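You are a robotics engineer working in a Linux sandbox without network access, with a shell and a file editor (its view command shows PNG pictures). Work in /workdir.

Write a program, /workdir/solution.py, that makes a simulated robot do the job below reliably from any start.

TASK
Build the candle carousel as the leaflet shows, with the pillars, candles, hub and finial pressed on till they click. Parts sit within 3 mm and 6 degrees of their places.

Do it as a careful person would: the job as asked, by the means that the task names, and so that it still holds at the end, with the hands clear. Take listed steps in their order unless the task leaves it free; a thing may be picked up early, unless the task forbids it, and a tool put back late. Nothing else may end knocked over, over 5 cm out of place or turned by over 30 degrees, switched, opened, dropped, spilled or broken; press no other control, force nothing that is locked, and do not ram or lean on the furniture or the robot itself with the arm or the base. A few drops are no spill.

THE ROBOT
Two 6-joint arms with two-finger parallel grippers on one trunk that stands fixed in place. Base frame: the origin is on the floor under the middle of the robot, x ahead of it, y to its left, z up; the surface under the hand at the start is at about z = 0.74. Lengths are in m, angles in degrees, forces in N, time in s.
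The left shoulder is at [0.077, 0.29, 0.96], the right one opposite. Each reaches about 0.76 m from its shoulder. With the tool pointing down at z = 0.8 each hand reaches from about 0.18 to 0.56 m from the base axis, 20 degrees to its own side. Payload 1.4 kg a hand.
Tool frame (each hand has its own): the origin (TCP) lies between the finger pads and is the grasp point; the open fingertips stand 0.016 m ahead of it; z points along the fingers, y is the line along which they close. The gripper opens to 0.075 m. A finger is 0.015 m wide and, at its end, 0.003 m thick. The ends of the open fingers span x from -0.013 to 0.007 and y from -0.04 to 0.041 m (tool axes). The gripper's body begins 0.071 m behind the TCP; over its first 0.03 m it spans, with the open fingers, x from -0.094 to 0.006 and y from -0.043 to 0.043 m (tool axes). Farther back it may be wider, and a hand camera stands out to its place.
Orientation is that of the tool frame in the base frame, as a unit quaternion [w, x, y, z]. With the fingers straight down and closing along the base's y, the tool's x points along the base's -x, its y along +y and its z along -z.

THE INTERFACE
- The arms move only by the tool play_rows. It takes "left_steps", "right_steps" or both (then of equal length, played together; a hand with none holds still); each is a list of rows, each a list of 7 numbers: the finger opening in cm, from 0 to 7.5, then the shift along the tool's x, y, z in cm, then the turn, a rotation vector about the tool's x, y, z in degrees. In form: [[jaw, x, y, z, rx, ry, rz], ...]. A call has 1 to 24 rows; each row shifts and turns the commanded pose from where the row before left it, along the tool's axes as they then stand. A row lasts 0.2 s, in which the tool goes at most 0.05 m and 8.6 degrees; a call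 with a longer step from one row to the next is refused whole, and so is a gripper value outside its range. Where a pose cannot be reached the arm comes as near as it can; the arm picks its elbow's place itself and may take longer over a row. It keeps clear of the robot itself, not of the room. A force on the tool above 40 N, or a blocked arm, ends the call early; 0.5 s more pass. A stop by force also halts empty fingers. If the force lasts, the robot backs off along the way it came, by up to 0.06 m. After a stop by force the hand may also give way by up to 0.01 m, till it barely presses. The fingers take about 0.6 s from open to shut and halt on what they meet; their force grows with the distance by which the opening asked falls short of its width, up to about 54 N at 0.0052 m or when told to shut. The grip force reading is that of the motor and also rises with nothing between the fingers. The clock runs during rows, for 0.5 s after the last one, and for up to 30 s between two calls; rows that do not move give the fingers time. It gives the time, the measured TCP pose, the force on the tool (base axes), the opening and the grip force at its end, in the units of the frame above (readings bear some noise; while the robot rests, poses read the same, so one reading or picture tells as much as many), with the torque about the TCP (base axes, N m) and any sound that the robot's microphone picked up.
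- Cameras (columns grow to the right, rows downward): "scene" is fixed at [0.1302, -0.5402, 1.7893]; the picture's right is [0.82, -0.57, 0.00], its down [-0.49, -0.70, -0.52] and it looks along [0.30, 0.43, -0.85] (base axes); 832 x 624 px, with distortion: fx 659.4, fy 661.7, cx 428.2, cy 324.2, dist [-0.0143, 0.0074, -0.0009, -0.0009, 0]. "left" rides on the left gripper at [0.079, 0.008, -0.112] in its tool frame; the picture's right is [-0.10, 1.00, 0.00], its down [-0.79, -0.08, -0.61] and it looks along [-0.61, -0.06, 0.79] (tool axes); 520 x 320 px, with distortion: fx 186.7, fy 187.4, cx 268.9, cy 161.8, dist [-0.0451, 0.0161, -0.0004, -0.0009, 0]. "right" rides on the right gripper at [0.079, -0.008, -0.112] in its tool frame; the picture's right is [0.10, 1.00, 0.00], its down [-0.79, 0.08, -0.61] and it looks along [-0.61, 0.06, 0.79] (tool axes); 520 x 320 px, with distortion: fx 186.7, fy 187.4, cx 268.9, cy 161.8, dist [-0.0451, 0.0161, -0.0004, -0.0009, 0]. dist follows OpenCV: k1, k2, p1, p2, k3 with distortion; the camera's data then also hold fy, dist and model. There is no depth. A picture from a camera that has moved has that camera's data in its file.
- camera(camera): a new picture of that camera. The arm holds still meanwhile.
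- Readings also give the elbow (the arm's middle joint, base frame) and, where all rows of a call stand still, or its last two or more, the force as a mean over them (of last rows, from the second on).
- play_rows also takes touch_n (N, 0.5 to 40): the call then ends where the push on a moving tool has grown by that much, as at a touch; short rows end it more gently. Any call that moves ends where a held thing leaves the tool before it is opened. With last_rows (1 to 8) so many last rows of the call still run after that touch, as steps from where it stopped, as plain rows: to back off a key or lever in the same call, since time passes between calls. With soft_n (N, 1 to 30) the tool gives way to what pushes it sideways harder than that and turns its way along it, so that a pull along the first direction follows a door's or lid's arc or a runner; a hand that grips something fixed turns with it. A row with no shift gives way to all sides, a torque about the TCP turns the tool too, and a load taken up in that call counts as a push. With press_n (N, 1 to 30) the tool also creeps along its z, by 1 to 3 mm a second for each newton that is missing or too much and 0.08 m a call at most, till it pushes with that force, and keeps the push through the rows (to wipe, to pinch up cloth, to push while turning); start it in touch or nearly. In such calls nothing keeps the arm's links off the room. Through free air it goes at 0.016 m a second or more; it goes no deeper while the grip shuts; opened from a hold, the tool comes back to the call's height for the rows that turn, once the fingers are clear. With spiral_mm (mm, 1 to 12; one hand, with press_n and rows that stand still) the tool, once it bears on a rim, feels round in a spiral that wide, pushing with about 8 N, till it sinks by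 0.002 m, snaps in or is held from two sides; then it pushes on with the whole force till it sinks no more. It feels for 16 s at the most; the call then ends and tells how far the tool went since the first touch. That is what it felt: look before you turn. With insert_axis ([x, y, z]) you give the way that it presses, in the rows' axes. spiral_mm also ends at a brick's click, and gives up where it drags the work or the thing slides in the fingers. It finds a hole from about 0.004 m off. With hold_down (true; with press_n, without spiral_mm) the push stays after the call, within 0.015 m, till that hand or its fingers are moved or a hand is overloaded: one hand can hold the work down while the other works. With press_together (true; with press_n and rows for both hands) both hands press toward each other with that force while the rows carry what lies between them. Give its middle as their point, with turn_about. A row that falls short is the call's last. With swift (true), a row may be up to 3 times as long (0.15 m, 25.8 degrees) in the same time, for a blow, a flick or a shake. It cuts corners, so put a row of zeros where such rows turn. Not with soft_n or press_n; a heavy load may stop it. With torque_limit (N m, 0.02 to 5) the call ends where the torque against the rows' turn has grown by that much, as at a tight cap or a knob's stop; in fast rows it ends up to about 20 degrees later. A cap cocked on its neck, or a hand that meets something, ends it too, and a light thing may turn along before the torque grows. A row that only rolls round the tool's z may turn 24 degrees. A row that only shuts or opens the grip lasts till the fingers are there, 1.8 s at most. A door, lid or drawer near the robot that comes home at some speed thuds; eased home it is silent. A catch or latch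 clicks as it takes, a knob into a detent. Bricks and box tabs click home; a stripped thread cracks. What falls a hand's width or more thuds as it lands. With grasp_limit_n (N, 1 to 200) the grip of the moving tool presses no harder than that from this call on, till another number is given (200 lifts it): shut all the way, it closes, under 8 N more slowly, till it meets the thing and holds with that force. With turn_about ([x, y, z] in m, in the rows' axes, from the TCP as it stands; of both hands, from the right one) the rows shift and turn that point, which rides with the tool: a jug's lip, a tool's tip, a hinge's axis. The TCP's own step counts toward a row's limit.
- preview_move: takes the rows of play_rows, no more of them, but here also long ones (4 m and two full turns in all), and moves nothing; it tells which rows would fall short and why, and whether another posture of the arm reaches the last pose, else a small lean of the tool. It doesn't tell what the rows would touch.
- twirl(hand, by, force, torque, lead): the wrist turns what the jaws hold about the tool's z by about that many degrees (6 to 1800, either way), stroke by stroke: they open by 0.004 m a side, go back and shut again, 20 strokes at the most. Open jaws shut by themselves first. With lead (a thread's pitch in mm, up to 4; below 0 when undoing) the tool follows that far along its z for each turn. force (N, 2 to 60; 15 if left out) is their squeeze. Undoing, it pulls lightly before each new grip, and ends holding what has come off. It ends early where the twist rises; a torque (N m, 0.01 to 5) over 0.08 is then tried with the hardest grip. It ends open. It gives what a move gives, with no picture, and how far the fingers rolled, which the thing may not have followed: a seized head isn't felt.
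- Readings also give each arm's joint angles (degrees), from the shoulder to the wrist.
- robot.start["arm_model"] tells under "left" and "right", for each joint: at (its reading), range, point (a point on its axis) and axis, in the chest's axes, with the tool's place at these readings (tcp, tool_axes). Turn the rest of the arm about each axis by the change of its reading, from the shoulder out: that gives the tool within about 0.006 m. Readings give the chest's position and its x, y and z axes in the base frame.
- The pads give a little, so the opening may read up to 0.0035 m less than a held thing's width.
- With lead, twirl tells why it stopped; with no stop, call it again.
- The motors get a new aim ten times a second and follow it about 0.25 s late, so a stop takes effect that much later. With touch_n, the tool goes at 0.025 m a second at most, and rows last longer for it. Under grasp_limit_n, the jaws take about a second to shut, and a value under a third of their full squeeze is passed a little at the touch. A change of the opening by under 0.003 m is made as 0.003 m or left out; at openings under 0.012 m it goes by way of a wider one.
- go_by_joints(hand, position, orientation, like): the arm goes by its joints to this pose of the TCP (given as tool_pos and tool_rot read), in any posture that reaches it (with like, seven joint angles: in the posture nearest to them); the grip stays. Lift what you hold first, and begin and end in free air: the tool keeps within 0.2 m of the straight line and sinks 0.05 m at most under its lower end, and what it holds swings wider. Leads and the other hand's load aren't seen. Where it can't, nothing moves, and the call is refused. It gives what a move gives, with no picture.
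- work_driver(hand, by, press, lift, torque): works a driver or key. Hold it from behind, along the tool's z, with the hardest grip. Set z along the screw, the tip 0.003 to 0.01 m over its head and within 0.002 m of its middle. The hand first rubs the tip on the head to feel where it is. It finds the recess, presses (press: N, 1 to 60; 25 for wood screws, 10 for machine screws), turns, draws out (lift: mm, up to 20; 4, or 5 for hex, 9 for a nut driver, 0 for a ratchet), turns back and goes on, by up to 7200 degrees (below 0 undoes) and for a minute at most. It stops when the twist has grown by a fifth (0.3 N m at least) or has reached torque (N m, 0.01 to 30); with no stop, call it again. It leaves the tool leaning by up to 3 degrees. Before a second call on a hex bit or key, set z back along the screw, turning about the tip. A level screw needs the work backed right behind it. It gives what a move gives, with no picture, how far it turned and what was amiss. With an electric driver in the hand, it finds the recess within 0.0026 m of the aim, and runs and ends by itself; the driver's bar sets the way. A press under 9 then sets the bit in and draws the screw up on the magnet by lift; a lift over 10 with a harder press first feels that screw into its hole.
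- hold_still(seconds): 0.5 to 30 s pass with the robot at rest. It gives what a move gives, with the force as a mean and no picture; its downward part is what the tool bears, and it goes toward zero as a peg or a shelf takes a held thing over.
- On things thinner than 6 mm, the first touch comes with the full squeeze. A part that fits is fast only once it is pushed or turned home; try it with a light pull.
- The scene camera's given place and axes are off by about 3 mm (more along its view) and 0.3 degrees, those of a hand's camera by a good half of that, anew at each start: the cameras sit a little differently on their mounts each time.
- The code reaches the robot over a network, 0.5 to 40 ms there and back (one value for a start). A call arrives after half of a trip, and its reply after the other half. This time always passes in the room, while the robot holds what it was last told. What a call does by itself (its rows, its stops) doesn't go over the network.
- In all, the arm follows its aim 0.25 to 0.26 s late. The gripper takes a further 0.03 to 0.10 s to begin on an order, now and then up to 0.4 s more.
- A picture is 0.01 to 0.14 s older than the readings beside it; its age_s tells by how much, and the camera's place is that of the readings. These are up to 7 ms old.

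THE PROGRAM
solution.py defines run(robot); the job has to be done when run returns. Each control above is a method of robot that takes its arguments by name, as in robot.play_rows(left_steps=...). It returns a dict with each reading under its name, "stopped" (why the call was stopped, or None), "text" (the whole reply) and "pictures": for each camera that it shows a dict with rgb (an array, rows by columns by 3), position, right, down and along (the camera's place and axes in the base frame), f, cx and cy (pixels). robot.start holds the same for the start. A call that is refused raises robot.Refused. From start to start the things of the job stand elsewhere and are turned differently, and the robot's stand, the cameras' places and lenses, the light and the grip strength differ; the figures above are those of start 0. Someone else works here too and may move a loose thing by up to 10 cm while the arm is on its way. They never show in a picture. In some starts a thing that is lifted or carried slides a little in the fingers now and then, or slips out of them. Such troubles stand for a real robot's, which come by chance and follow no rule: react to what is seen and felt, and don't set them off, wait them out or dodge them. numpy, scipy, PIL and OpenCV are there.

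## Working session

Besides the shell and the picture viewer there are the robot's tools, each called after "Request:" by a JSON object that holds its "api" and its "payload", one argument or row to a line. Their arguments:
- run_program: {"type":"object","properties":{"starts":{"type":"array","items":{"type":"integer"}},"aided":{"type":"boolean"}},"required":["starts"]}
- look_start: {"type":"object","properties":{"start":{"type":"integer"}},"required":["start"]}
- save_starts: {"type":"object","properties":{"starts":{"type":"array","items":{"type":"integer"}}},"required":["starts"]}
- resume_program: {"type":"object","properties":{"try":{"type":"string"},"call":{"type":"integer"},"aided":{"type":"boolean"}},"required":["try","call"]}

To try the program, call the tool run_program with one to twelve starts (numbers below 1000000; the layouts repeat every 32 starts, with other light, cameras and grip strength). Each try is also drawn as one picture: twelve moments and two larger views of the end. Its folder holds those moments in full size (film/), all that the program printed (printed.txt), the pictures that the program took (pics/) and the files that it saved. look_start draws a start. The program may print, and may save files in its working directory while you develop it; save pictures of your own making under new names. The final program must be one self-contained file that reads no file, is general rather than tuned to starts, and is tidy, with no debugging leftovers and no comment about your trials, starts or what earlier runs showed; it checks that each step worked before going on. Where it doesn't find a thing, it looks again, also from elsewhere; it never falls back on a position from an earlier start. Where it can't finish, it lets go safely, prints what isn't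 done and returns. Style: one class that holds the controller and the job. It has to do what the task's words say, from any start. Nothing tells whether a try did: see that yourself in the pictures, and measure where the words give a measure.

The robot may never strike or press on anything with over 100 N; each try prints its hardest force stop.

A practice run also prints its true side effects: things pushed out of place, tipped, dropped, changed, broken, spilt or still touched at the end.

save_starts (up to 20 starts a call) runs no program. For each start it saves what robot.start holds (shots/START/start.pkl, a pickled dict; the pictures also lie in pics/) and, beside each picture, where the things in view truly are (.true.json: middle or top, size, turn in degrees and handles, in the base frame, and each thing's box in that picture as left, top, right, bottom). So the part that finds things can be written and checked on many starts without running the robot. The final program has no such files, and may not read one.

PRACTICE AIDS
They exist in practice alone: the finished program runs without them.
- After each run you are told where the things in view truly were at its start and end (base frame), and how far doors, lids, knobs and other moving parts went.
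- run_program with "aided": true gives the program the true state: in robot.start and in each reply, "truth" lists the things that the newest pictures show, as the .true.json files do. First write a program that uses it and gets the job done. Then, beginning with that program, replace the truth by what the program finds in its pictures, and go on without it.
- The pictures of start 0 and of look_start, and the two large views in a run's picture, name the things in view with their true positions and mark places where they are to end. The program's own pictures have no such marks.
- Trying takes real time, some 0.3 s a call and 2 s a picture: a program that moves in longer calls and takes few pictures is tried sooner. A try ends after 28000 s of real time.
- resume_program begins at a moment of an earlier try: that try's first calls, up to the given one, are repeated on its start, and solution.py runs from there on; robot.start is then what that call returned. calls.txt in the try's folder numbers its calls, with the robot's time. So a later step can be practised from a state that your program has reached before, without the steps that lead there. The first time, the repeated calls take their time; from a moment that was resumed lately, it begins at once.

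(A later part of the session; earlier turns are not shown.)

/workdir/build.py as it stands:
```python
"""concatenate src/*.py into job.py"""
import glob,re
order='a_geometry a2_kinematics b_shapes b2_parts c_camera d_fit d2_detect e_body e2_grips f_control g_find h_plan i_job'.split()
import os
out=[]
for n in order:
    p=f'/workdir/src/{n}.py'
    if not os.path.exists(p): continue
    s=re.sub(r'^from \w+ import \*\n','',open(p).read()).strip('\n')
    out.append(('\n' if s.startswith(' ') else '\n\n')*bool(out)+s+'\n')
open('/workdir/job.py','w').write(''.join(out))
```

```bash
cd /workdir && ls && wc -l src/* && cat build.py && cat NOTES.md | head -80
```

```text
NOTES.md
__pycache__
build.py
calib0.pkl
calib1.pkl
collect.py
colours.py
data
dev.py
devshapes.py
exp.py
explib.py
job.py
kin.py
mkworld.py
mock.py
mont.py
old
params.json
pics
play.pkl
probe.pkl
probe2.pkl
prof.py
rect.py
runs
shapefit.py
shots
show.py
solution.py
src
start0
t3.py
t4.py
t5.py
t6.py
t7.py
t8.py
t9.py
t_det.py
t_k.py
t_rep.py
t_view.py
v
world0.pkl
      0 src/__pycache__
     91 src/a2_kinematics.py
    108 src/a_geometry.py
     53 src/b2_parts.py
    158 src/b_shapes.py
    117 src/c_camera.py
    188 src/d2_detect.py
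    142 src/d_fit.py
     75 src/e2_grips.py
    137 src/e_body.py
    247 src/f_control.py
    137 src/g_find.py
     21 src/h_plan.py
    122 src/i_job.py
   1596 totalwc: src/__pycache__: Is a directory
```

```bash
cd /workdir && cat src/a_geometry.py src/a2_kinematics.py
```

```text
import functools
import math
from dataclasses import dataclass, field

import cv2
import numpy as np
from scipy.spatial import ConvexHull
from scipy.spatial.transform import Rotation

MM = 1e-3
DEG = math.pi / 180
X, Y, Z = np.eye(3)
HANDS = ("left", "right")

# ---------------------------------------------------------------- poses


def unit(v):
    return v / np.maximum(np.linalg.norm(v, axis=-1, keepdims=True), 1e-12)


def skew(v):
    return np.cross(np.eye(3), np.asarray(v, float)[..., None, :])


def rot(v):
    """Rotation matrices of rotation vectors."""
    v = np.asarray(v, float)
    return cv2.Rodrigues(v)[0] if v.ndim == 1 else Rotation.from_rotvec(v.reshape(-1, 3)).as_matrix().reshape(
        v.shape + (3,))


def rotvec(R):
    return Rotation.from_matrix(R).as_rotvec()


def pose(p=(0, 0, 0), R=np.eye(3)):
    """Homogeneous poses from positions and rotation matrices."""
    p = np.asarray(p)
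    T = np.zeros(max(p.shape[:-1], R.shape[:-2], key=len) + (4, 4))
    T[..., :3, :3], T[..., :3, 3], T[..., 3, 3] = R, p, 1
    return T


def inv(T):
    return pose(-T[:3, :3].T @ T[:3, 3], T[:3, :3].T)


def apply(T, points):
    return np.asarray(points) @ T[:3, :3].T + T[:3, 3]


def about(axis, angles):
    """Rotation matrices about a unit axis."""
    k, angles = skew(axis), np.asarray(angles)[..., None, None]
    return np.eye(3) + np.sin(angles) * k + (1 - np.cos(angles)) * (k @ k)


def spin(angle):
    return pose(R=about(Z, angle))


def nudged(T, d):
    """T shifted by d[:3] and turned about its own origin by d[3:], in the outer axes."""
    return pose(T[..., :3, 3] + d[..., :3], rot(d[..., 3:]) @ T[..., :3, :3])


def gap(A, B):
    """The nudge that takes pose A to pose B."""
    return np.r_[B[:3, 3] - A[:3, 3], rotvec(B[:3, :3] @ A[:3, :3].T)]


def line(start, end, stride):
    """Poses in even steps along the straight way from one pose to another."""
    way = gap(start, end)
    count = math.ceil(max(np.linalg.norm(way[:3]) / stride, np.linalg.norm(way[3:]) / (stride * 6), 0.5))
    return list(nudged(start, np.linspace(0, 1, count + 1)[1:, None] * way))


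def raised(T, height):
    return pose(Z * height) @ T


def swing(a, b):
    """The smallest rotation that takes direction a to direction b."""
    axis = np.cross(a, b)
    return rot(unit(axis) * math.atan2(np.linalg.norm(axis), a @ b))


def yaw_of(T):
    return math.atan2(T[1, 0], T[0, 0])


def tilt_of(T):
    return math.acos(np.clip(T[2, 2], -1, 1))


def wrap(angle, period=2 * math.pi):
    return (angle + period / 2) % period - period / 2


def polar(radius, angle, z=0.0):
    return np.array([radius * math.cos(angle), radius * math.sin(angle), z])


def hand_axes(heading, pitch=0.0):
    """Tool axes with level jaws; a positive pitch swings the fingers from down toward the heading."""
    return about(Z, heading) @ about(-Y, pitch) @ np.diag([-1.0, 1, -1])
from a_geometry import *
# ---------------------------------------------------------------- arm kinematics

SIDE = {"left": -1, "right": 1}
SHOULDER = np.array([0.0201, 0, 0.0409])                    # from the first joint
UPPER_ARM, FOREARM, WRIST_LINK = 0.264, np.array([0.245, 0, 0.06]), 0.0741
WRIST_TO_TCP = np.array([0.0441, 0, 0.1663])                # tool axes
FLANGE_TO_TOOL = np.array([[0, 0, 1], [0, 1, 0], [-1, 0, 0.0]])
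JOINT_RANGE = np.array([(-110, 110), (-30, 118), (2, 175), (-88, 88), (2, 178), (-118, 118)]) * DEG


def linkage(arm, q):
    """Points and axes of the six joints, and the tool's pose, for an array of joint angles."""
    side, q = SIDE[arm.name], np.moveaxis(q, -1, 0)
    turret = about(Z, side * q[0])
    upper = turret @ about(Y, q[1])
    fore = upper @ about(Y, q[2] - math.pi / 2)
    link = fore @ about(Y, q[3])
    wrist = link @ about(Z, -side * (q[4] - math.pi / 2))
    tool = wrist @ about(X, side * q[5]) @ FLANGE_TO_TOOL
    shoulder = arm.foot + turret @ SHOULDER
    elbow = shoulder + UPPER_ARM * upper[..., 2]
    knuckle = elbow + fore @ FOREARM
    centre = knuckle + WRIST_LINK * link[..., 0]
    points = np.stack([arm.foot + 0 * centre, shoulder, elbow, knuckle, centre, centre], -2)
    axes = np.stack([side * turret[..., 2], *[turret[..., 1]] * 3, -side * link[..., 2], side * wrist[..., 0]], -2)
    return points, axes, pose(centre + tool @ WRIST_TO_TCP, tool)


def joints_for(arm, T):
    """Joint angles for an array of tool poses, and how far (rad) they stay from limits and full stretch."""
    side = SIDE[arm.name]
    centre = T[..., :3, 3] - T[..., :3, :3] @ WRIST_TO_TCP - arm.foot
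    heading = np.arctan2(centre[..., 1], centre[..., 0])
    M = about(Z, -heading) @ T[..., :3, :3] @ FLANGE_TO_TOOL.T
    pitch, swivel = np.arctan2(-M[..., 2, 0], M[..., 0, 0]), np.arcsin(np.clip(M[..., 1, 0], -1, 1))
    roll = np.arctan2(-M[..., 1, 2], M[..., 1, 1])
    out = np.hypot(centre[..., 0], centre[..., 1]) - SHOULDER[0] - WRIST_LINK * np.cos(pitch)
    up = centre[..., 2] - SHOULDER[2] + WRIST_LINK * np.sin(pitch)
    length, kink = np.linalg.norm(FOREARM), math.atan2(FOREARM[2], FOREARM[0])
    cosine = (out ** 2 + up ** 2 - UPPER_ARM ** 2 - length ** 2) / (2 * UPPER_ARM * length)
    bend = np.arccos(np.clip(cosine, -1, 1))
    q2 = np.arctan2(out, up) - np.arctan2(length * np.sin(bend), UPPER_ARM + length * np.cos(bend))
    q3 = bend + kink
    q = np.stack([side * heading, q2, q3, pitch - q2 - q3 + math.pi / 2, math.pi / 2 - side * swivel, side * roll], -1)
    room = np.minimum(q - JOINT_RANGE[:, 0], JOINT_RANGE[:, 1] - q).min(-1)
    return q, np.minimum(room, np.where(cosine < 1, 0.5 * (bend - 12 * DEG), -cosine))


# The readings miss joint offsets, sag under the arm's weight, offsets of tool and foot, and a passing slack.
LINK_MASSES = ((2, 0.65), (3, 0.6), (4, 0.35), (5, 0.7))     # the joint at which each lies, kg
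SAG = np.array([0, 0, 0.5, 1.0]) * DEG                      # per N m, joints 2 to 5
SLACK = np.r_[[0.7 * MM] * 3, [0.25 * DEG] * 3]
ARM_SPREAD = np.r_[np.array([1, 1, 1, 2.5, 2.5, 2.5]) * DEG, np.array([0.15, 0.2, 1, 1.5]) * DEG,
                   [1.5 * MM] * 3, [0.5 * DEG] * 3, [5 * MM] * 3, [0.4 * DEG] * 3, SLACK]


def error_basis(arm, q):
    """How each of the errors above nudges the tool at these joint angles."""
    points, axes, T = linkage(arm, q)
    tcp, R = T[..., :3, 3], T[..., :3, :3]
    jacobian = np.concatenate([np.cross(axes, tcp[..., None, :] - points), axes], -1).swapaxes(-1, -2)
    centres = np.concatenate([points[..., :5, :], (tcp - R @ [0.044, 0, 0.1])[..., None, :]], -2)
    torque = sum((np.cross(centres[..., at, None, :] - points, -9.81 * mass * Z) * axes).sum(-1) * (np.arange(6) < at)
                 for at, mass in LINK_MASSES)
    tool, foot, same = (np.tile(np.eye(6), q.shape[:-1] + (1, 1)) for _ in range(3))
    tool[..., :3, :3] = tool[..., 3:, 3:] = R
    foot[..., :3, 3:] = -skew(tcp - arm.foot)
    return np.concatenate([jacobian, (jacobian * torque[..., None, :])[..., 1:5], tool, foot, same], -1)


def reading_for(arm, T):
    """What the arm reads when its tool truly has the poses T."""
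    reading = T
    for _ in range(2):
        reading = nudged(T, -error_basis(arm, joints_for(arm, reading)[0]) @ arm.hand.error)
    return reading


GIVE = np.array([0.75, 0.75, 0.75, 6.3, 6.3, 6.3]) * DEG     # of the soft joints, per N m


def straining(arm, tool, point, force):
    """The commands under which the soft arm, its tool truly at this pose, bears straight down at a point."""
    points, axes, _ = linkage(arm, joints_for(arm, tool)[0])
    torques = np.multiply.outer(force, np.cross(point - points, axes)[:, 2])
    return linkage(arm, joints_for(arm, reading_for(arm, tool))[0] + torques * GIVE)[2]


def tool_pose(reply, name):
    return pose(reply[name + "_tool_pos"], Rotation.from_quat(np.roll(reply[name + "_tool_rot"], -1)).as_matrix())
```

```bash
cd /workdir && cat src/f_control.py
```

```text
from e_body import *
# ---------------------------------------------------------------- the controller and the job

WIDE = 0.075
SURVEY = ((0.22, 0.12), (0.1, 0.1), (0.12, 0.44), (0.36, 0.42))     # from the table's near edge and to the side
KIT = {"leaflet": 1, "base": 1, "tray": 1, "rack": 1, "yoke": 1, "turntable": 1, "block": 1, "hub": 1, "pillar": 3,
       "candle": 3, "vane": 6, "tree": 3, "finial": 1}


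class Trouble(Exception):
    """A step that did not work as planned."""


@dataclass(eq=False)
class Arm:
    name: str
    foot: np.ndarray
    hand: Frame                 # anchored at the reading
    camera: Frame
    fingers: list
    command: np.ndarray
    jaw: float = WIDE
    opening: float = WIDE
    joints: np.ndarray = None
    load: Frame = None


@dataclass(order=True)
class Sighting:
    """A pose that a picture suggests for a thing, with the share of its edges that are seen there."""
    merit: float = 0
    share: float = 0
    T: np.ndarray = field(default=None, compare=False)
    holder: Frame = field(default=None, compare=False)
    size: int = field(default=0, compare=False)


class Carousel:
    """Finds the kit's parts, builds the carousel from them and checks each step."""

    def __init__(self, robot):
        self.robot = robot
        self.state, self.covariance, self.used = np.zeros(330), np.zeros((330, 330)), 0
        self.things, self.robot_parts, self.clicks = [], [], 0
        self.arms = [self.make_arm(name, robot.start) for name in HANDS]
        self.scene = self.track(Frame(camera_pose(robot.start["pictures"]["scene"])), spread(3, 0.3, 4))
        self.kit = [Frame(pose(), None, kind, SHAPES[kind]) for kind, count in KIT.items() for _ in range(count)]
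        self.table, self.rng, self.tried = np.array([(0.35, -0.5), (0.8, 0.6)]), np.random.default_rng(0), []
        self.probe, self.fallen = Frame(pose()), set()
        self.read(robot.start)

    def make_arm(self, name, start):
        reading = tool_pose(start, name)
        hand = self.track(Frame(reading), ARM_SPREAD)
        hand.error[6:10] = SAG
        camera = self.track(Frame(inv(reading) @ camera_pose(start["pictures"][name]), hand), spread(1.8, 0.2))
        fingers = [Frame(pose(), hand, "finger", shape) for shape in FINGER_SHAPES]
        self.robot_parts += fingers + [Frame(pose(), hand, "palm", PALM_SHAPE)]
        foot = np.add(start["chest position"], start["arm_model"][name]["point"][0])
        return Arm(name, foot, hand, camera, fingers, reading)

    # ------------------------------------------------------------ the joint estimate

    def track(self, frame, deviations):
        """Let the frame's error start afresh at zero with these standard deviations."""
        if not len(frame.rows):
            frame.rows = np.arange(self.used, self.used + len(deviations))
            frame.error, frame.basis = self.state[self.used:self.used + len(deviations)], np.eye(6, len(deviations))
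            self.used += len(deviations)
        frame.error[:] = self.covariance[frame.rows] = self.covariance[:, frame.rows] = 0
        self.loosen(frame, deviations)
        return frame

    def loosen(self, frame, deviations):
        self.covariance[frame.rows, frame.rows] += deviations ** 2

    def assume(self, thing, T, parent, deviations, pivot=None):
        """Take the thing to have pose T and to move with that parent; it may be turned about its pivot."""
        thing.parent, thing.anchor = parent, T if parent is None else inv(parent.T) @ T
        self.track(thing, deviations)
        thing.basis[:3, 3:] = skew(thing.anchor[:3, :3] @ (thing.shape.centre if pivot is None else pivot))

    def doubt(self, frame):
        """Standard deviations of the frame's pose in its parent."""
        return np.sqrt(np.diag(frame.basis @ self.covariance[np.ix_(frame.rows, frame.rows)] @ frame.basis.T))

    def fit(self, views, wanted, free, reaches, prior=None):
        """Move the free frames till the wanted things' outlines lie on the pictures' edges.

        Returns the outlines, and the rows and information with which `learn` narrows the covariance.
        """
        rows = np.concatenate([frame.rows for frame in free])
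        prior = self.state.copy() if prior is None else prior
        spread_of, found, information = self.covariance[np.ix_(rows, rows)], [], np.zeros((len(rows), len(rows)))
        for stage, reach in enumerate(reaches):
            if stage % 2 == 0:
                found = [o for view in views for o in outlines(view, wanted, self.things + self.robot_parts, reach=reach)]
            for _ in range(2 if found else 0):
                rates, offsets, trust = edge_equations(found, free, reach)
                drift = (self.state - prior)[rows]
                offsets = offsets + rates @ drift
                for scale in (reach, 0.5 * reach, max(0.6, 0.3 * reach)):
                    weight = trust / (1 + ((offsets - rates @ drift) / scale) ** 2) ** 2 / max(1, reach / 2) ** 2
                    information = rates.T @ (rates * weight[:, None])
                    gain = np.linalg.solve(np.eye(len(rows)) + information @ spread_of, rates.T @ (weight * offsets))
                    drift = spread_of @ gain
                self.state[:] = prior + self.covariance[:, rows] @ gain
        for outline in found:
            match(outline, 1.5)
        return found, (rows, information)

    def learn(self, rows, information):
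        columns = self.covariance[:, rows]
        self.covariance -= columns @ np.linalg.solve(np.eye(len(rows)) + information @ columns[rows],
                                                     information) @ columns.T
        self.covariance = (self.covariance + self.covariance.T) / 2

    # ------------------------------------------------------------ moving

    def read(self, reply):
        """Take over the readings of both arms."""
        for arm in self.arms:
            joints = np.delete(reply[arm.name + "_joint angles"], 2) * DEG
            if arm.joints is not None:
                rows, kept = arm.hand.rows[-6:], math.exp(-np.linalg.norm(joints - arm.joints) / (25 * DEG))
                self.state[rows] *= kept
                self.covariance[rows] *= kept
                self.covariance[:, rows] *= kept
                self.covariance[rows, rows] += (1 - kept ** 2) * SLACK ** 2
            arm.joints, arm.opening = joints, reply[arm.name + "_opening"]
            arm.hand.anchor, arm.hand.basis = tool_pose(reply, arm.name), error_basis(arm, joints)
            for finger, sign in zip(arm.fingers, (1, -1)):
                finger.anchor = pose(sign * arm.opening / 2 * Y)

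    def play(self, arm, targets, pressing=False, **options):
        """Command the tool through these poses, one row each. Returns the last reply."""
        for first in range(0, len(targets), 24):
            rows = []
            for T in targets[first:first + 24]:
                step = inv(arm.command) @ T
                row = np.r_[100 * arm.jaw, 100 * step[:3, 3], rotvec(step[:3, :3]) / DEG].round(2)
                arm.command = arm.command @ pose(row[1:4] / 100, rot(row[4:] * DEG))
                rows.append(row.tolist())
            reply = self.robot.play_rows(**{arm.name + "_steps": rows}, **options)
            self.read(reply)
            heard = "".join(reply["text"].split("heard:")[1:])
            self.clicks += heard.count("snap") + heard.count("click") - heard.count("pop")
            if reply["stopped"] or "out of reach" in reply["text"]:
                arm.command = arm.hand.anchor
                if not pressing:
                    raise Trouble(f"the {arm.name} arm was held up")
                break
        return reply

    def glide(self, arm, goal, stride=0.012, **options):
        """Move the tool straight to a true pose."""
        return self.play(arm, line(arm.command, reading_for(arm, goal), stride), **options)

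    def set_jaw(self, arm, jaw):
        arm.jaw = min(jaw, WIDE)
        self.play(arm, [arm.command])

    def settle(self, arm, goal, across=0.5 * MM, along=1.5 * MM, point=np.zeros(3), tries=6):
        """Creep till a point that rides with the tool is where it would be at the goal, despite friction."""
        for _ in range(tries):
            miss = apply(goal, point) - apply(arm.hand.T, point)
            if np.linalg.norm(miss[:2]) < across and abs(miss[2]) < along:
                break
            turn = 0.5 * gap(arm.hand.T, goal)[3:]
            shift = miss * (1, 1, 0.8) - np.cross(turn, goal[:3, :3] @ point)
            self.play(arm, line(arm.command, nudged(arm.command, np.r_[shift, turn]), 0.006))

    def solids(self, arm, ignored=()):
        """What the arm has to keep clear of."""
        return [(TRUNK, pose())] + [(thing.shape, thing.T) for thing in self.things
                                    if thing is not arm.load and thing not in ignored]

    def room(self, arm, q, balls, solids):
        """The arm's clearance from the solids and from the other arm in each of these postures."""
        other = self.arms[1 - self.arms.index(arm)]
        centres, radii = body_balls(arm, q, balls)
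        theirs, their_radii = body_balls(other, other.joints[None], BULK)
        ours, our_radii = body_balls(arm, q, BULK)
        apart = np.linalg.norm(ours[:, :, None] - theirs[0], axis=-1) - our_radii[:, None] - their_radii
        return np.minimum(clearance(centres, radii, solids), apart.min((1, 2)))

    def route(self, arm, goal):
        """A clear way to a true pose, as postures with their clearances."""
        balls = hand_balls(max(arm.jaw, arm.opening))
        balls = np.vstack([balls, load_balls(arm.load)]) if arm.load else balls
        solids, start = self.solids(arm), arm.hand.T
        (first, last), (_, slack) = joints_for(arm, np.array([start, goal]))
        if slack < -3 * DEG:
            raise Trouble(f"out of the {arm.name} arm's reach")
        ends = self.room(arm, np.array([first, last]), balls, solids)
        for plans in via_postures(arm, start, goal):
            paths = [posture_path(arm, [first, *vias, last]) for vias in plans]
            rooms = np.split(self.room(arm, np.vstack([q for q, _ in paths]), balls, solids),
                             np.cumsum([len(q) for q, _ in paths])[:-1])
            options = []
            for (q, travelled), room in zip(paths, rooms):
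                away = np.maximum(np.array([travelled, travelled[-1] - travelled]) - 0.06, 0)
                needed = np.minimum((np.minimum(ends - 2 * MM, 0.8 * ends)[:, None] + 0.15 * away).min(0), 14 * MM)
                if (room >= needed).all():
                    options.append(((np.diff(travelled) / stride_for(room[1:])).sum(), q, travelled, room))
            if options:
                return min(options, key=lambda option: option[0])[1:]
        raise Trouble(f"no clear way for the {arm.name} arm")

    def travel(self, arm, goal):
        """Move to a true pose around whatever stands in the way, slowly where there is little room."""
        q, travelled, room = self.route(arm, goal)
        stride = np.minimum(stride_for(room), 0.012 + 0.4 * np.minimum(travelled, travelled[-1] - travelled))
        clock = np.r_[0, np.cumsum(np.diff(travelled) / np.minimum(stride[1:], stride[:-1]))]
        ticks = np.linspace(0, clock[-1], math.ceil(clock[-1] + 0.01) + 1)[1:]
        q = np.stack([np.interp(ticks, clock, column) for column in q.T], 1)
        self.play(arm, list(reading_for(arm, linkage(arm, q)[2])))
        arm.command = nudged(arm.command, 0.3 * gap(arm.command, arm.hand.anchor))

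    def park(self, arm):
        if np.abs(arm.joints - PARKED).max() > 10 * DEG:
            self.travel(arm, linkage(arm, PARKED)[2])

    # ------------------------------------------------------------ looking

    def picture(self, arm=None):
        name = arm.name if arm else "scene"
        return make_view(self.robot.camera(camera=name)["pictures"][name], arm.camera if arm else self.scene)

    def look(self, arm=None):
        """Take a picture and bring the estimate into line with it."""
        view, prior = self.picture(arm), self.state.copy()
        wanted = self.things + (arm.fingers if arm and not arm.load else [])
        free = list({frame: 0 for end in wanted + [view.camera] for frame, _, _ in lineage(end) if len(frame.rows)})
        for thing in self.things:
            self.loosen(thing, spread(0.1, 0.05, 0.03))
        unsure = self.doubt(arm.hand)[3:].max() / DEG if arm else 0
        if unsure > 0.6:
            fixed = [thing for thing in wanted if thing.parent is not arm.hand]
            turn = best_turn(view, outlines(view, fixed, self.things + self.robot_parts, 6, 8), min(6, 2.5 * unsure))
            nudge = gap(arm.hand.T, view.T @ pose(R=rot(turn)) @ inv(arm.camera.local))
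            pull = self.covariance[:, arm.hand.rows] @ arm.hand.basis.T
            self.state += pull @ np.linalg.solve(arm.hand.basis @ pull[arm.hand.rows], nudge)
        found, evidence = self.fit([view], wanted, free, (6, 4, 3, 2, 1.5) if unsure > 0.6 else (4, 3, 2, 1.5), prior)
        self.learn(*evidence)
        view.cache["found"] = found
        return view
```

```bash
cd /workdir && cat src/g_find.py src/h_plan.py src/i_job.py
```

```text
    # ------------------------------------------------------------ finding things

    def note(self, *a): pass

    def measure_table(self, view):
        """Widen the table's known bounds to where the picture shows its top."""
        grid = np.stack(np.meshgrid(np.arange(0.1, 1.1, 0.005), np.arange(-0.8, 0.95, 0.005), TABLE_Z, indexing="ij"), -1)[:, :, 0]
        pixels = project(view, grid)
        green = (sample(SHARES[colour_codes(view), TABLE], pixels) > 0.95) & in_picture(view, pixels)
        inner = grid[green & (green.sum(0) > 20) & (green.sum(1) > 20)[:, None]][:, :2]
        self.table = np.array([np.vstack([self.table[:1], inner]).min(0), np.vstack([self.table[1:], inner]).max(0)])

    def suppose(self, thing, T, holder=None):
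        """Take a loose thing to be about there: in a holder, on the bare table, or perched on something."""
        if holder is not None:
            return self.assume(thing, T, holder, spread(0.5, 2, 0.3, 5), TIPS.get(thing.kind, np.zeros(3)))
        if thing.kind in PERCHING and self.gaps(thing, T).min() < 6 * MM:
            return self.assume(thing, T, None, spread(6, 8, 5))
        self.assume(thing, T, None, spread(6, 0, 0, 8) if thing.kind in FLAT and tilt_of(T) < DEG else spread(6, 1.5, 0.5, 8))

    def gaps(self, thing, T):
        """How far points of a thing in this pose are from the other things."""
        points = apply(T, surface(thing.kind)[0])
        return np.min([np.ones(len(points))] + [
            distance(other.shape, apply(inv(other.T), points)) for other in self.things if other is not thing
            and np.linalg.norm(other.T[:3, 3] - T[:3, 3]) < 2 * (other.shape.radius + thing.shape.radius)], 0)

    def sight(self, canvas, T, holder, size):
        """Fit the probe to the picture from this pose on, and tell how well a patch of that size bears it out."""
        probe = self.probe
        self.suppose(probe, T, holder)
        share, count = agreement(self.fit([canvas.view], [probe], [probe], (4, 3, 2, 1.5))[0])
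        (gain,), (seen,), (area,) = colour_fit(canvas, probe.kind, probe.T[None])
        self.tried.append((probe.kind, share, count, gain / area, gain/max(seen,size,1), area, holder is not None, probe.T))
        if count < 12 or gain < (0.05 * seen if holder else max(0.25 * seen, 0.2 * area)):
            return Sighting()
        share += 0.6 * max(gain / max(area, size) - 0.45, 0)
        if holder is None:
            share *= 1 - 2 * (self.gaps(probe, probe.T) < -2.5 * MM).mean()
        return Sighting(max(share, 0) ** 2 * gain, share, probe.T, holder, size)

    def best_sighting(self, canvas, poses, holder, size):
        """The best that can be made of some guessed poses."""
        kind, best, tried = self.probe.kind, Sighting(), []
        gains, seen, areas = colour_fit(canvas, kind, np.array(poses))
        for k in np.argsort(-gains):
            if best.share > 1.05 or len(tried) >= 10 or gains[k] < max((0.05 if holder else 0.2) * areas[k], 0.7 * gains.max()):
                break
            if not any(alike(kind, poses[k], other) for other in tried):
                best = max(best, self.sight(canvas, poses[k], holder, size))
                tried += [poses[k], self.probe.T]
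        turns = TURNS.get(kind, ()) if best.share > 0.3 else ()
        return max([best] + [self.sight(canvas, best.T @ spin(turn * DEG), holder, size) for turn in turns])

    def sightings(self, canvas, kind):
        """Things of one kind that a picture shows, in holders and lying about, as long as more turn up."""
        self.probe.kind, self.probe.shape, fresh = kind, SHAPES[kind], True
        sockets = [([holder.T @ at], holder, 0) for name, at in SOCKETS.get(kind, []) for holder in self.things
                   if holder.kind == name]
        rests = RESTS[kind] + FALLS.get(kind, []) * (kind in self.fallen)
        while fresh:
            fresh, patches = False, ((guesses(canvas, kind, rests, blob, self.rng), None, len(blob)) for blob in blobs(canvas, kind))
            for batches in (sockets, patches):
                least = 0.7 if kind in PERCHING else 0.6
                for sighting in sorted((self.best_sighting(canvas, *batch) for batch in batches), key=lambda s: -s.share):
                    if sighting.share > least and self.sight(canvas, sighting.T, sighting.holder, sighting.size).share > least:
                        fresh = batches is patches
                        paint(canvas, [self.probe])
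                        yield sighting

    def review(self, view):
        """Search a picture for what is missing, and for loose things that do not show where they should."""
        self.measure_table(view)
        shares = {o.thing: agreement([o]) for o in view.cache.get("found", ())}
        doubted = {thing: share for thing, (share, count) in shares.items()
                   if thing in self.loose() and count >= 12 and share < 0.6}
        if not doubted and len(self.things) == len(self.kit):
            return
        self.things = [thing for thing in self.things if thing not in doubted]
        canvas = make_canvas(view, self.things + self.robot_parts, self.table)
        for kind in KIT:
            unsure = []
            for thing in (thing for thing in doubted if thing.kind == kind):
                (gain,), (seen,), (area,) = colour_fit(canvas, kind, thing.T[None])
                self.note("DOUBT", kind, "%.2f/%d" % shares[thing], "%.2f %.2f" % (gain / area, seen / area), thing.T[:3, 3] / MM)
                if seen < 0.3 * area and gain > -0.15 * area:
                    self.things.append(thing)
                    paint(canvas, [thing])
                elif gain > -0.15 * area:
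                    unsure.append(thing)
            missing = [thing for thing in self.kit if thing.kind == kind and thing not in self.things + unsure]
            sightings = self.sightings(canvas, kind)
            while missing + unsure and (sighting := next(sightings, None)):
                middle = apply(sighting.T, SHAPES[kind].centre)
                near = [one for one in unsure if np.linalg.norm(apply(one.T, one.shape.centre) - middle) < 30 * MM]
                for thing in (near or missing or sorted(unsure, key=doubted.get) * (sighting.share > 0.9))[:1]:
                    self.note("SIGHT", kind, "%.2f" % sighting.share, "was %.2f" % doubted[thing] if thing in doubted else "new", sighting.T[:3, 3] / MM, bool(sighting.holder), gap(thing.T, sighting.T)[:3] / MM if thing in doubted else "")
                    if thing in missing or sighting.share > doubted[thing] + 0.3 or not alike(kind, sighting.T, thing.T):
                        self.suppose(thing, nearest_turn(kind, sighting.T, thing.T), sighting.holder)
                        self.learn(*self.fit([view], [thing], [thing], (2, 1.5))[1])
                    self.things.append(thing)
                    (missing if thing in missing else unsure).remove(thing)
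            self.things += unsure
            paint(canvas, unsure)

    def loose(self):
        """The known things that are neither built in nor held."""
        return [thing for thing in self.things if thing.seat is None and all(thing is not arm.load for arm in self.arms)]

    def vantage(self, arm, point, distance, floor=0.0):
        """A clear pose, with the whole hand above some height, from which the arm's camera sees a point."""
        count, camera = 1500, arm.camera.local
        tools = pose(np.zeros(3), hand_axes(self.rng.uniform(-math.pi, math.pi, count), self.rng.uniform(-0.4, 1.1, count)))
        aims = tools[:, :3, :3] @ camera[:3, :3] @ unit(np.array([0, -0.35, 1]))
        lengths = distance * self.rng.uniform(0.8, 1.5, count)
        tools[:, :3, 3] = point - lengths[:, None] * aims - tools[:, :3, :3] @ camera[:3, 3]
        q, slack = joints_for(arm, tools)
        costs = 5 * lengths + 2 * aims[:, 2] + 0.5 * np.abs(q - arm.joints) @ LEVERS
        balls, solids = hand_balls(max(arm.jaw, arm.opening)), self.solids(arm)
        for k in np.argsort(costs):
            if (slack[k] > 8 * DEG and apply(tools[k], balls[:, :3])[:, 2].min() > floor
                    and self.room(arm, q[k:k + 1], balls, solids)[0] > 25 * MM
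                    and cast([(thing.shape, thing.T) for thing in self.things], point - lengths[k] * aims[k], aims[k:k + 1])[0][0] > lengths[k] - 0.06):
                return tools[k]
        raise Trouble(f"the {arm.name} camera cannot see there")

    def survey(self):
        """Find the kit with the fixed camera, then with the hands' cameras, which also sets the arms right."""
        self.review(self.picture())
        for arm in self.arms:
            self.park(arm)
        self.review(self.look())
        for arm in self.arms:
            for x, y in SURVEY:
                self.travel(arm, self.vantage(arm, np.array([self.table[0, 0] + x, -SIDE[arm.name] * y, TABLE_Z]), 0.36, 0.97))
                self.review(self.look(arm))
            self.park(arm)
    # ------------------------------------------------------------ choosing grips

    def rate(self, arm, tools, width, solids, rise=HOVER, own=()):
        """The cost of each tool pose, come down to from above with open jaws; infinite where it cannot be."""
        costs, flat = np.full(tools.shape[:-2], np.inf), tools.reshape(-1, 4, 4)
        lowest = (flat[:, 2, :3] @ HAND_BALLS[:, :3].T + flat[:, 2, 3:] - HAND_BALLS[:, 3]).min(1)
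        both = np.stack([flat, backed(flat), raised(flat, rise)])
        chosen = np.flatnonzero((lowest > TABLE_Z) & (joints_for(arm, both)[1].min(0) > -4 * DEG))
        if len(chosen):
            slack = joints_for(arm, reading_for(arm, both[:, chosen]))[1].min(0)
            chosen, slack = chosen[slack > 2 * DEG], slack[slack > 2 * DEG]
        if len(chosen):
            q, balls = joints_for(arm, both[:, chosen])[0], hand_balls(min(width + JAW_PLAY, WIDE))
            room = clearance(*body_balls(arm, q[0], balls), solids + list(own))
            for postures in q[1:]:
                clear = room > 0.5 * MM
                room[clear] = np.minimum(room[clear], clearance(*body_balls(arm, postures[clear], balls), solids))
            wrist = np.abs(q[0, :, 4] - math.pi / 2) / (70 * DEG)
            cost = 2 * np.exp(-slack / (6 * DEG)) + 3 * np.exp(-room / (3 * MM)) + 2 * wrist ** 4
            costs.reshape(-1)[chosen] = np.where(room > 0.5 * MM, cost, np.inf)
        return costs
    # ------------------------------------------------------------ handling

    def grip(self, arm, part, hold, grip):
        """Take hold of a part with the tool at `hold` in the part's frame."""
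        arm.jaw = min(WIDE, grip.width + JAW_PLAY)
        self.travel(arm, backed(part.T @ hold))
        self.look(arm)
        self.glide(arm, part.T @ hold, 0.008)
        self.look(arm)
        self.settle(arm, part.T @ hold, 1 * MM, 1.2 * MM)
        self.set_jaw(arm, 0)
        point, held = grip.point, inv(arm.hand.T) @ part.T
        axis = held[:3, :3] @ (X if part.kind == "vane" else Z)
        across = unit(Y - axis * axis[1]) if part.kind != "vane" or grip.cost >= 3 else held[:3, :3] @ hold[:3, 1]
        R = swing(across, Y) @ held[:3, :3]
        centred = pose(apply(held, point) * (1, 0, 1) - R @ point, R)
        self.assume(part, arm.hand.T @ centred, arm.hand, IN_HAND, point)
        arm.load = part

    def lift(self, arm, height):
        self.glide(arm, raised(arm.hand.T, height), 0.008)
        self.look(arm)

    def carrying(self, arm, T, near):
        """The tool's pose, close to `near`, that gives the load pose T or one that is as good."""
        return nearest_turn(arm.load.kind, T, near @ arm.load.local) @ inv(arm.load.local)

    def bear(self, arm, tool, force):
        """The command that presses the load down with this force while the tool is at that pose."""
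        return straining(arm, tool, apply(tool, arm.load.local[:3, 3]), force)

    def descend(self, arm, tool, depth):
        """Lower the load in small steps past the pose of its first touch. Returns how deep it got."""
        tip = apply(arm.load.local, TIPS.get(arm.load.kind, np.zeros(3)))
        lag, force, height = gap(arm.hand.anchor, arm.command)[:3], 0.0, np.inf
        trace = []
        for _ in range(30):
            miss = apply(arm.hand.T, tip) - apply(tool, tip)
            stuck, height = miss[2] > height - 0.6 * MM, miss[2]
            trace.append("%.1f,%.1f,%.1f/%.0f" % (*(miss / MM), force))
            if height < -depth or stuck and force > 3:
                break
            step = 3.5 * MM if height < -4 * MM else 2 * MM
            if height > 2.5 * MM:
                lag -= np.r_[0.7 * miss[:2], stuck * 1.5 * MM]
                step -= min(np.linalg.norm(miss[:2]) / 2, 1 * MM)
            else:
                force = force + 1.1 if stuck else force / 2
            self.play(arm, line(arm.command, pose(lag) @ self.bear(arm, raised(tool, height - step), force), 0.008))
        self.note("down", len(trace), *[t for t in trace if float(t.split(",")[2].split("/")[0]) < 3.5])
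        return -height

    def enter(self, arm, mouth, near, depth):
        """Bring the load to the pose at which it first touches, and dab about there till it sinks in."""
        for aim in SEARCH:
            self.glide(arm, self.carrying(arm, raised(mouth.T, 9 * MM), near), 0.006)
            self.look(arm)
            tool = pose(aim) @ self.carrying(arm, mouth.T, near)
            if self.descend(arm, tool, depth) > 4.5 * MM:
                return
            self.pull(arm, raised(tool, 14 * MM))
            self.jostle(mouth.host)
        raise Trouble(f"the {arm.load.kind} would not go in")

    def pull(self, arm, tool):
        """Raise the load to this pose of the tool against friction."""
        for force in (0.7, 1.5, 3):
            self.play(arm, line(arm.command, self.bear(arm, tool, -force), 0.015))
            if arm.hand.T[2, 3] > tool[2, 3] - 1.5 * MM:
                break

    def jostle(self, thing):
        """Allow for what a touch does to the thing and to those that bear it."""
        while thing is not None:
            self.loosen(thing, PLAY.get(thing.kind, FIRM) if thing.play is None else thing.play)
            thing = thing.parent

    def push_home(self, arm, place, near, clicks):
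        """Press the load down onto its seat, harder and harder if it has to click."""
        upright = self.carrying(arm, pose(arm.load.T[:3, 3], place.T[:3, :3]), near)
        self.note("home", (arm.load.T[:3, 3] - place.T[:3, 3]) / MM, gap(upright, arm.hand.T)[3:] / DEG)
        if place.clicks:
            self.press(arm, upright, arm.load.T[:3, 3], (8, 12, 16, 20, 24, 28), clicks + 1)
        else:
            self.play(arm, line(arm.command, self.bear(arm, upright, 0.5), 0.01))
        self.jostle(place.host)

    def press(self, arm, tool, point, forces, clicks):
        """Bear down at a point with one force after the other, till so many parts have clicked home."""
        for force in forces:
            up, down = (np.linspace(1, force, min(most, round(force / step) + 2))[1:] for most, step in ((14, 1.5), (9, 2.5)))
            self.play(arm, list(straining(arm, tool, point, np.r_[up, force, force, down[-2::-1], 0.5])), pressing=True)
            self.note("push", force, gap(tool, arm.hand.T)[:3] / MM, self.clicks - clicks)
            if self.clicks >= clicks:
                break

    def pin(self, part, place):
        """Take a part to stand on the axis of its seat; its height stays to be measured."""
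        seen = inv(place.T) @ part.T
        turn = yaw_of(seen)
        if part.kind in SYMMETRY:
            turn -= wrap(turn, 2 * math.pi / len(SYMMETRY[part.kind]))
        play = PLAY.get(part.kind, FIRM) if part.play is None else part.play
        self.assume(part, place.T @ pose(seen[2, 3] * Z, about(Z, turn)), place.host,
                    np.maximum(play, spread(0, 0, 1.5, 2)), TIPS.get(part.kind, np.zeros(3)))

    def release(self, arm, place):
        part, arm.load = arm.load, None
        self.pin(part, place)
        self.set_jaw(arm, arm.opening + JAW_PLAY)
        self.glide(arm, backed(arm.hand.T))
        self.look(arm)

    def put(self, arm, place, near, mouths=()):
        clicks = self.clicks
        mouths = [*mouths, Place(place.host, raised(place.at, place.depth))]
        self.travel(arm, self.carrying(arm, raised(mouths[0].T, 25 * MM), near))
        self.loosen(arm.load, IN_HAND)
        self.look(arm)
        for mouth in mouths:
            self.enter(arm, mouth, near, place.depth + 3 * MM)
        self.push_home(arm, place, near, clicks)
```

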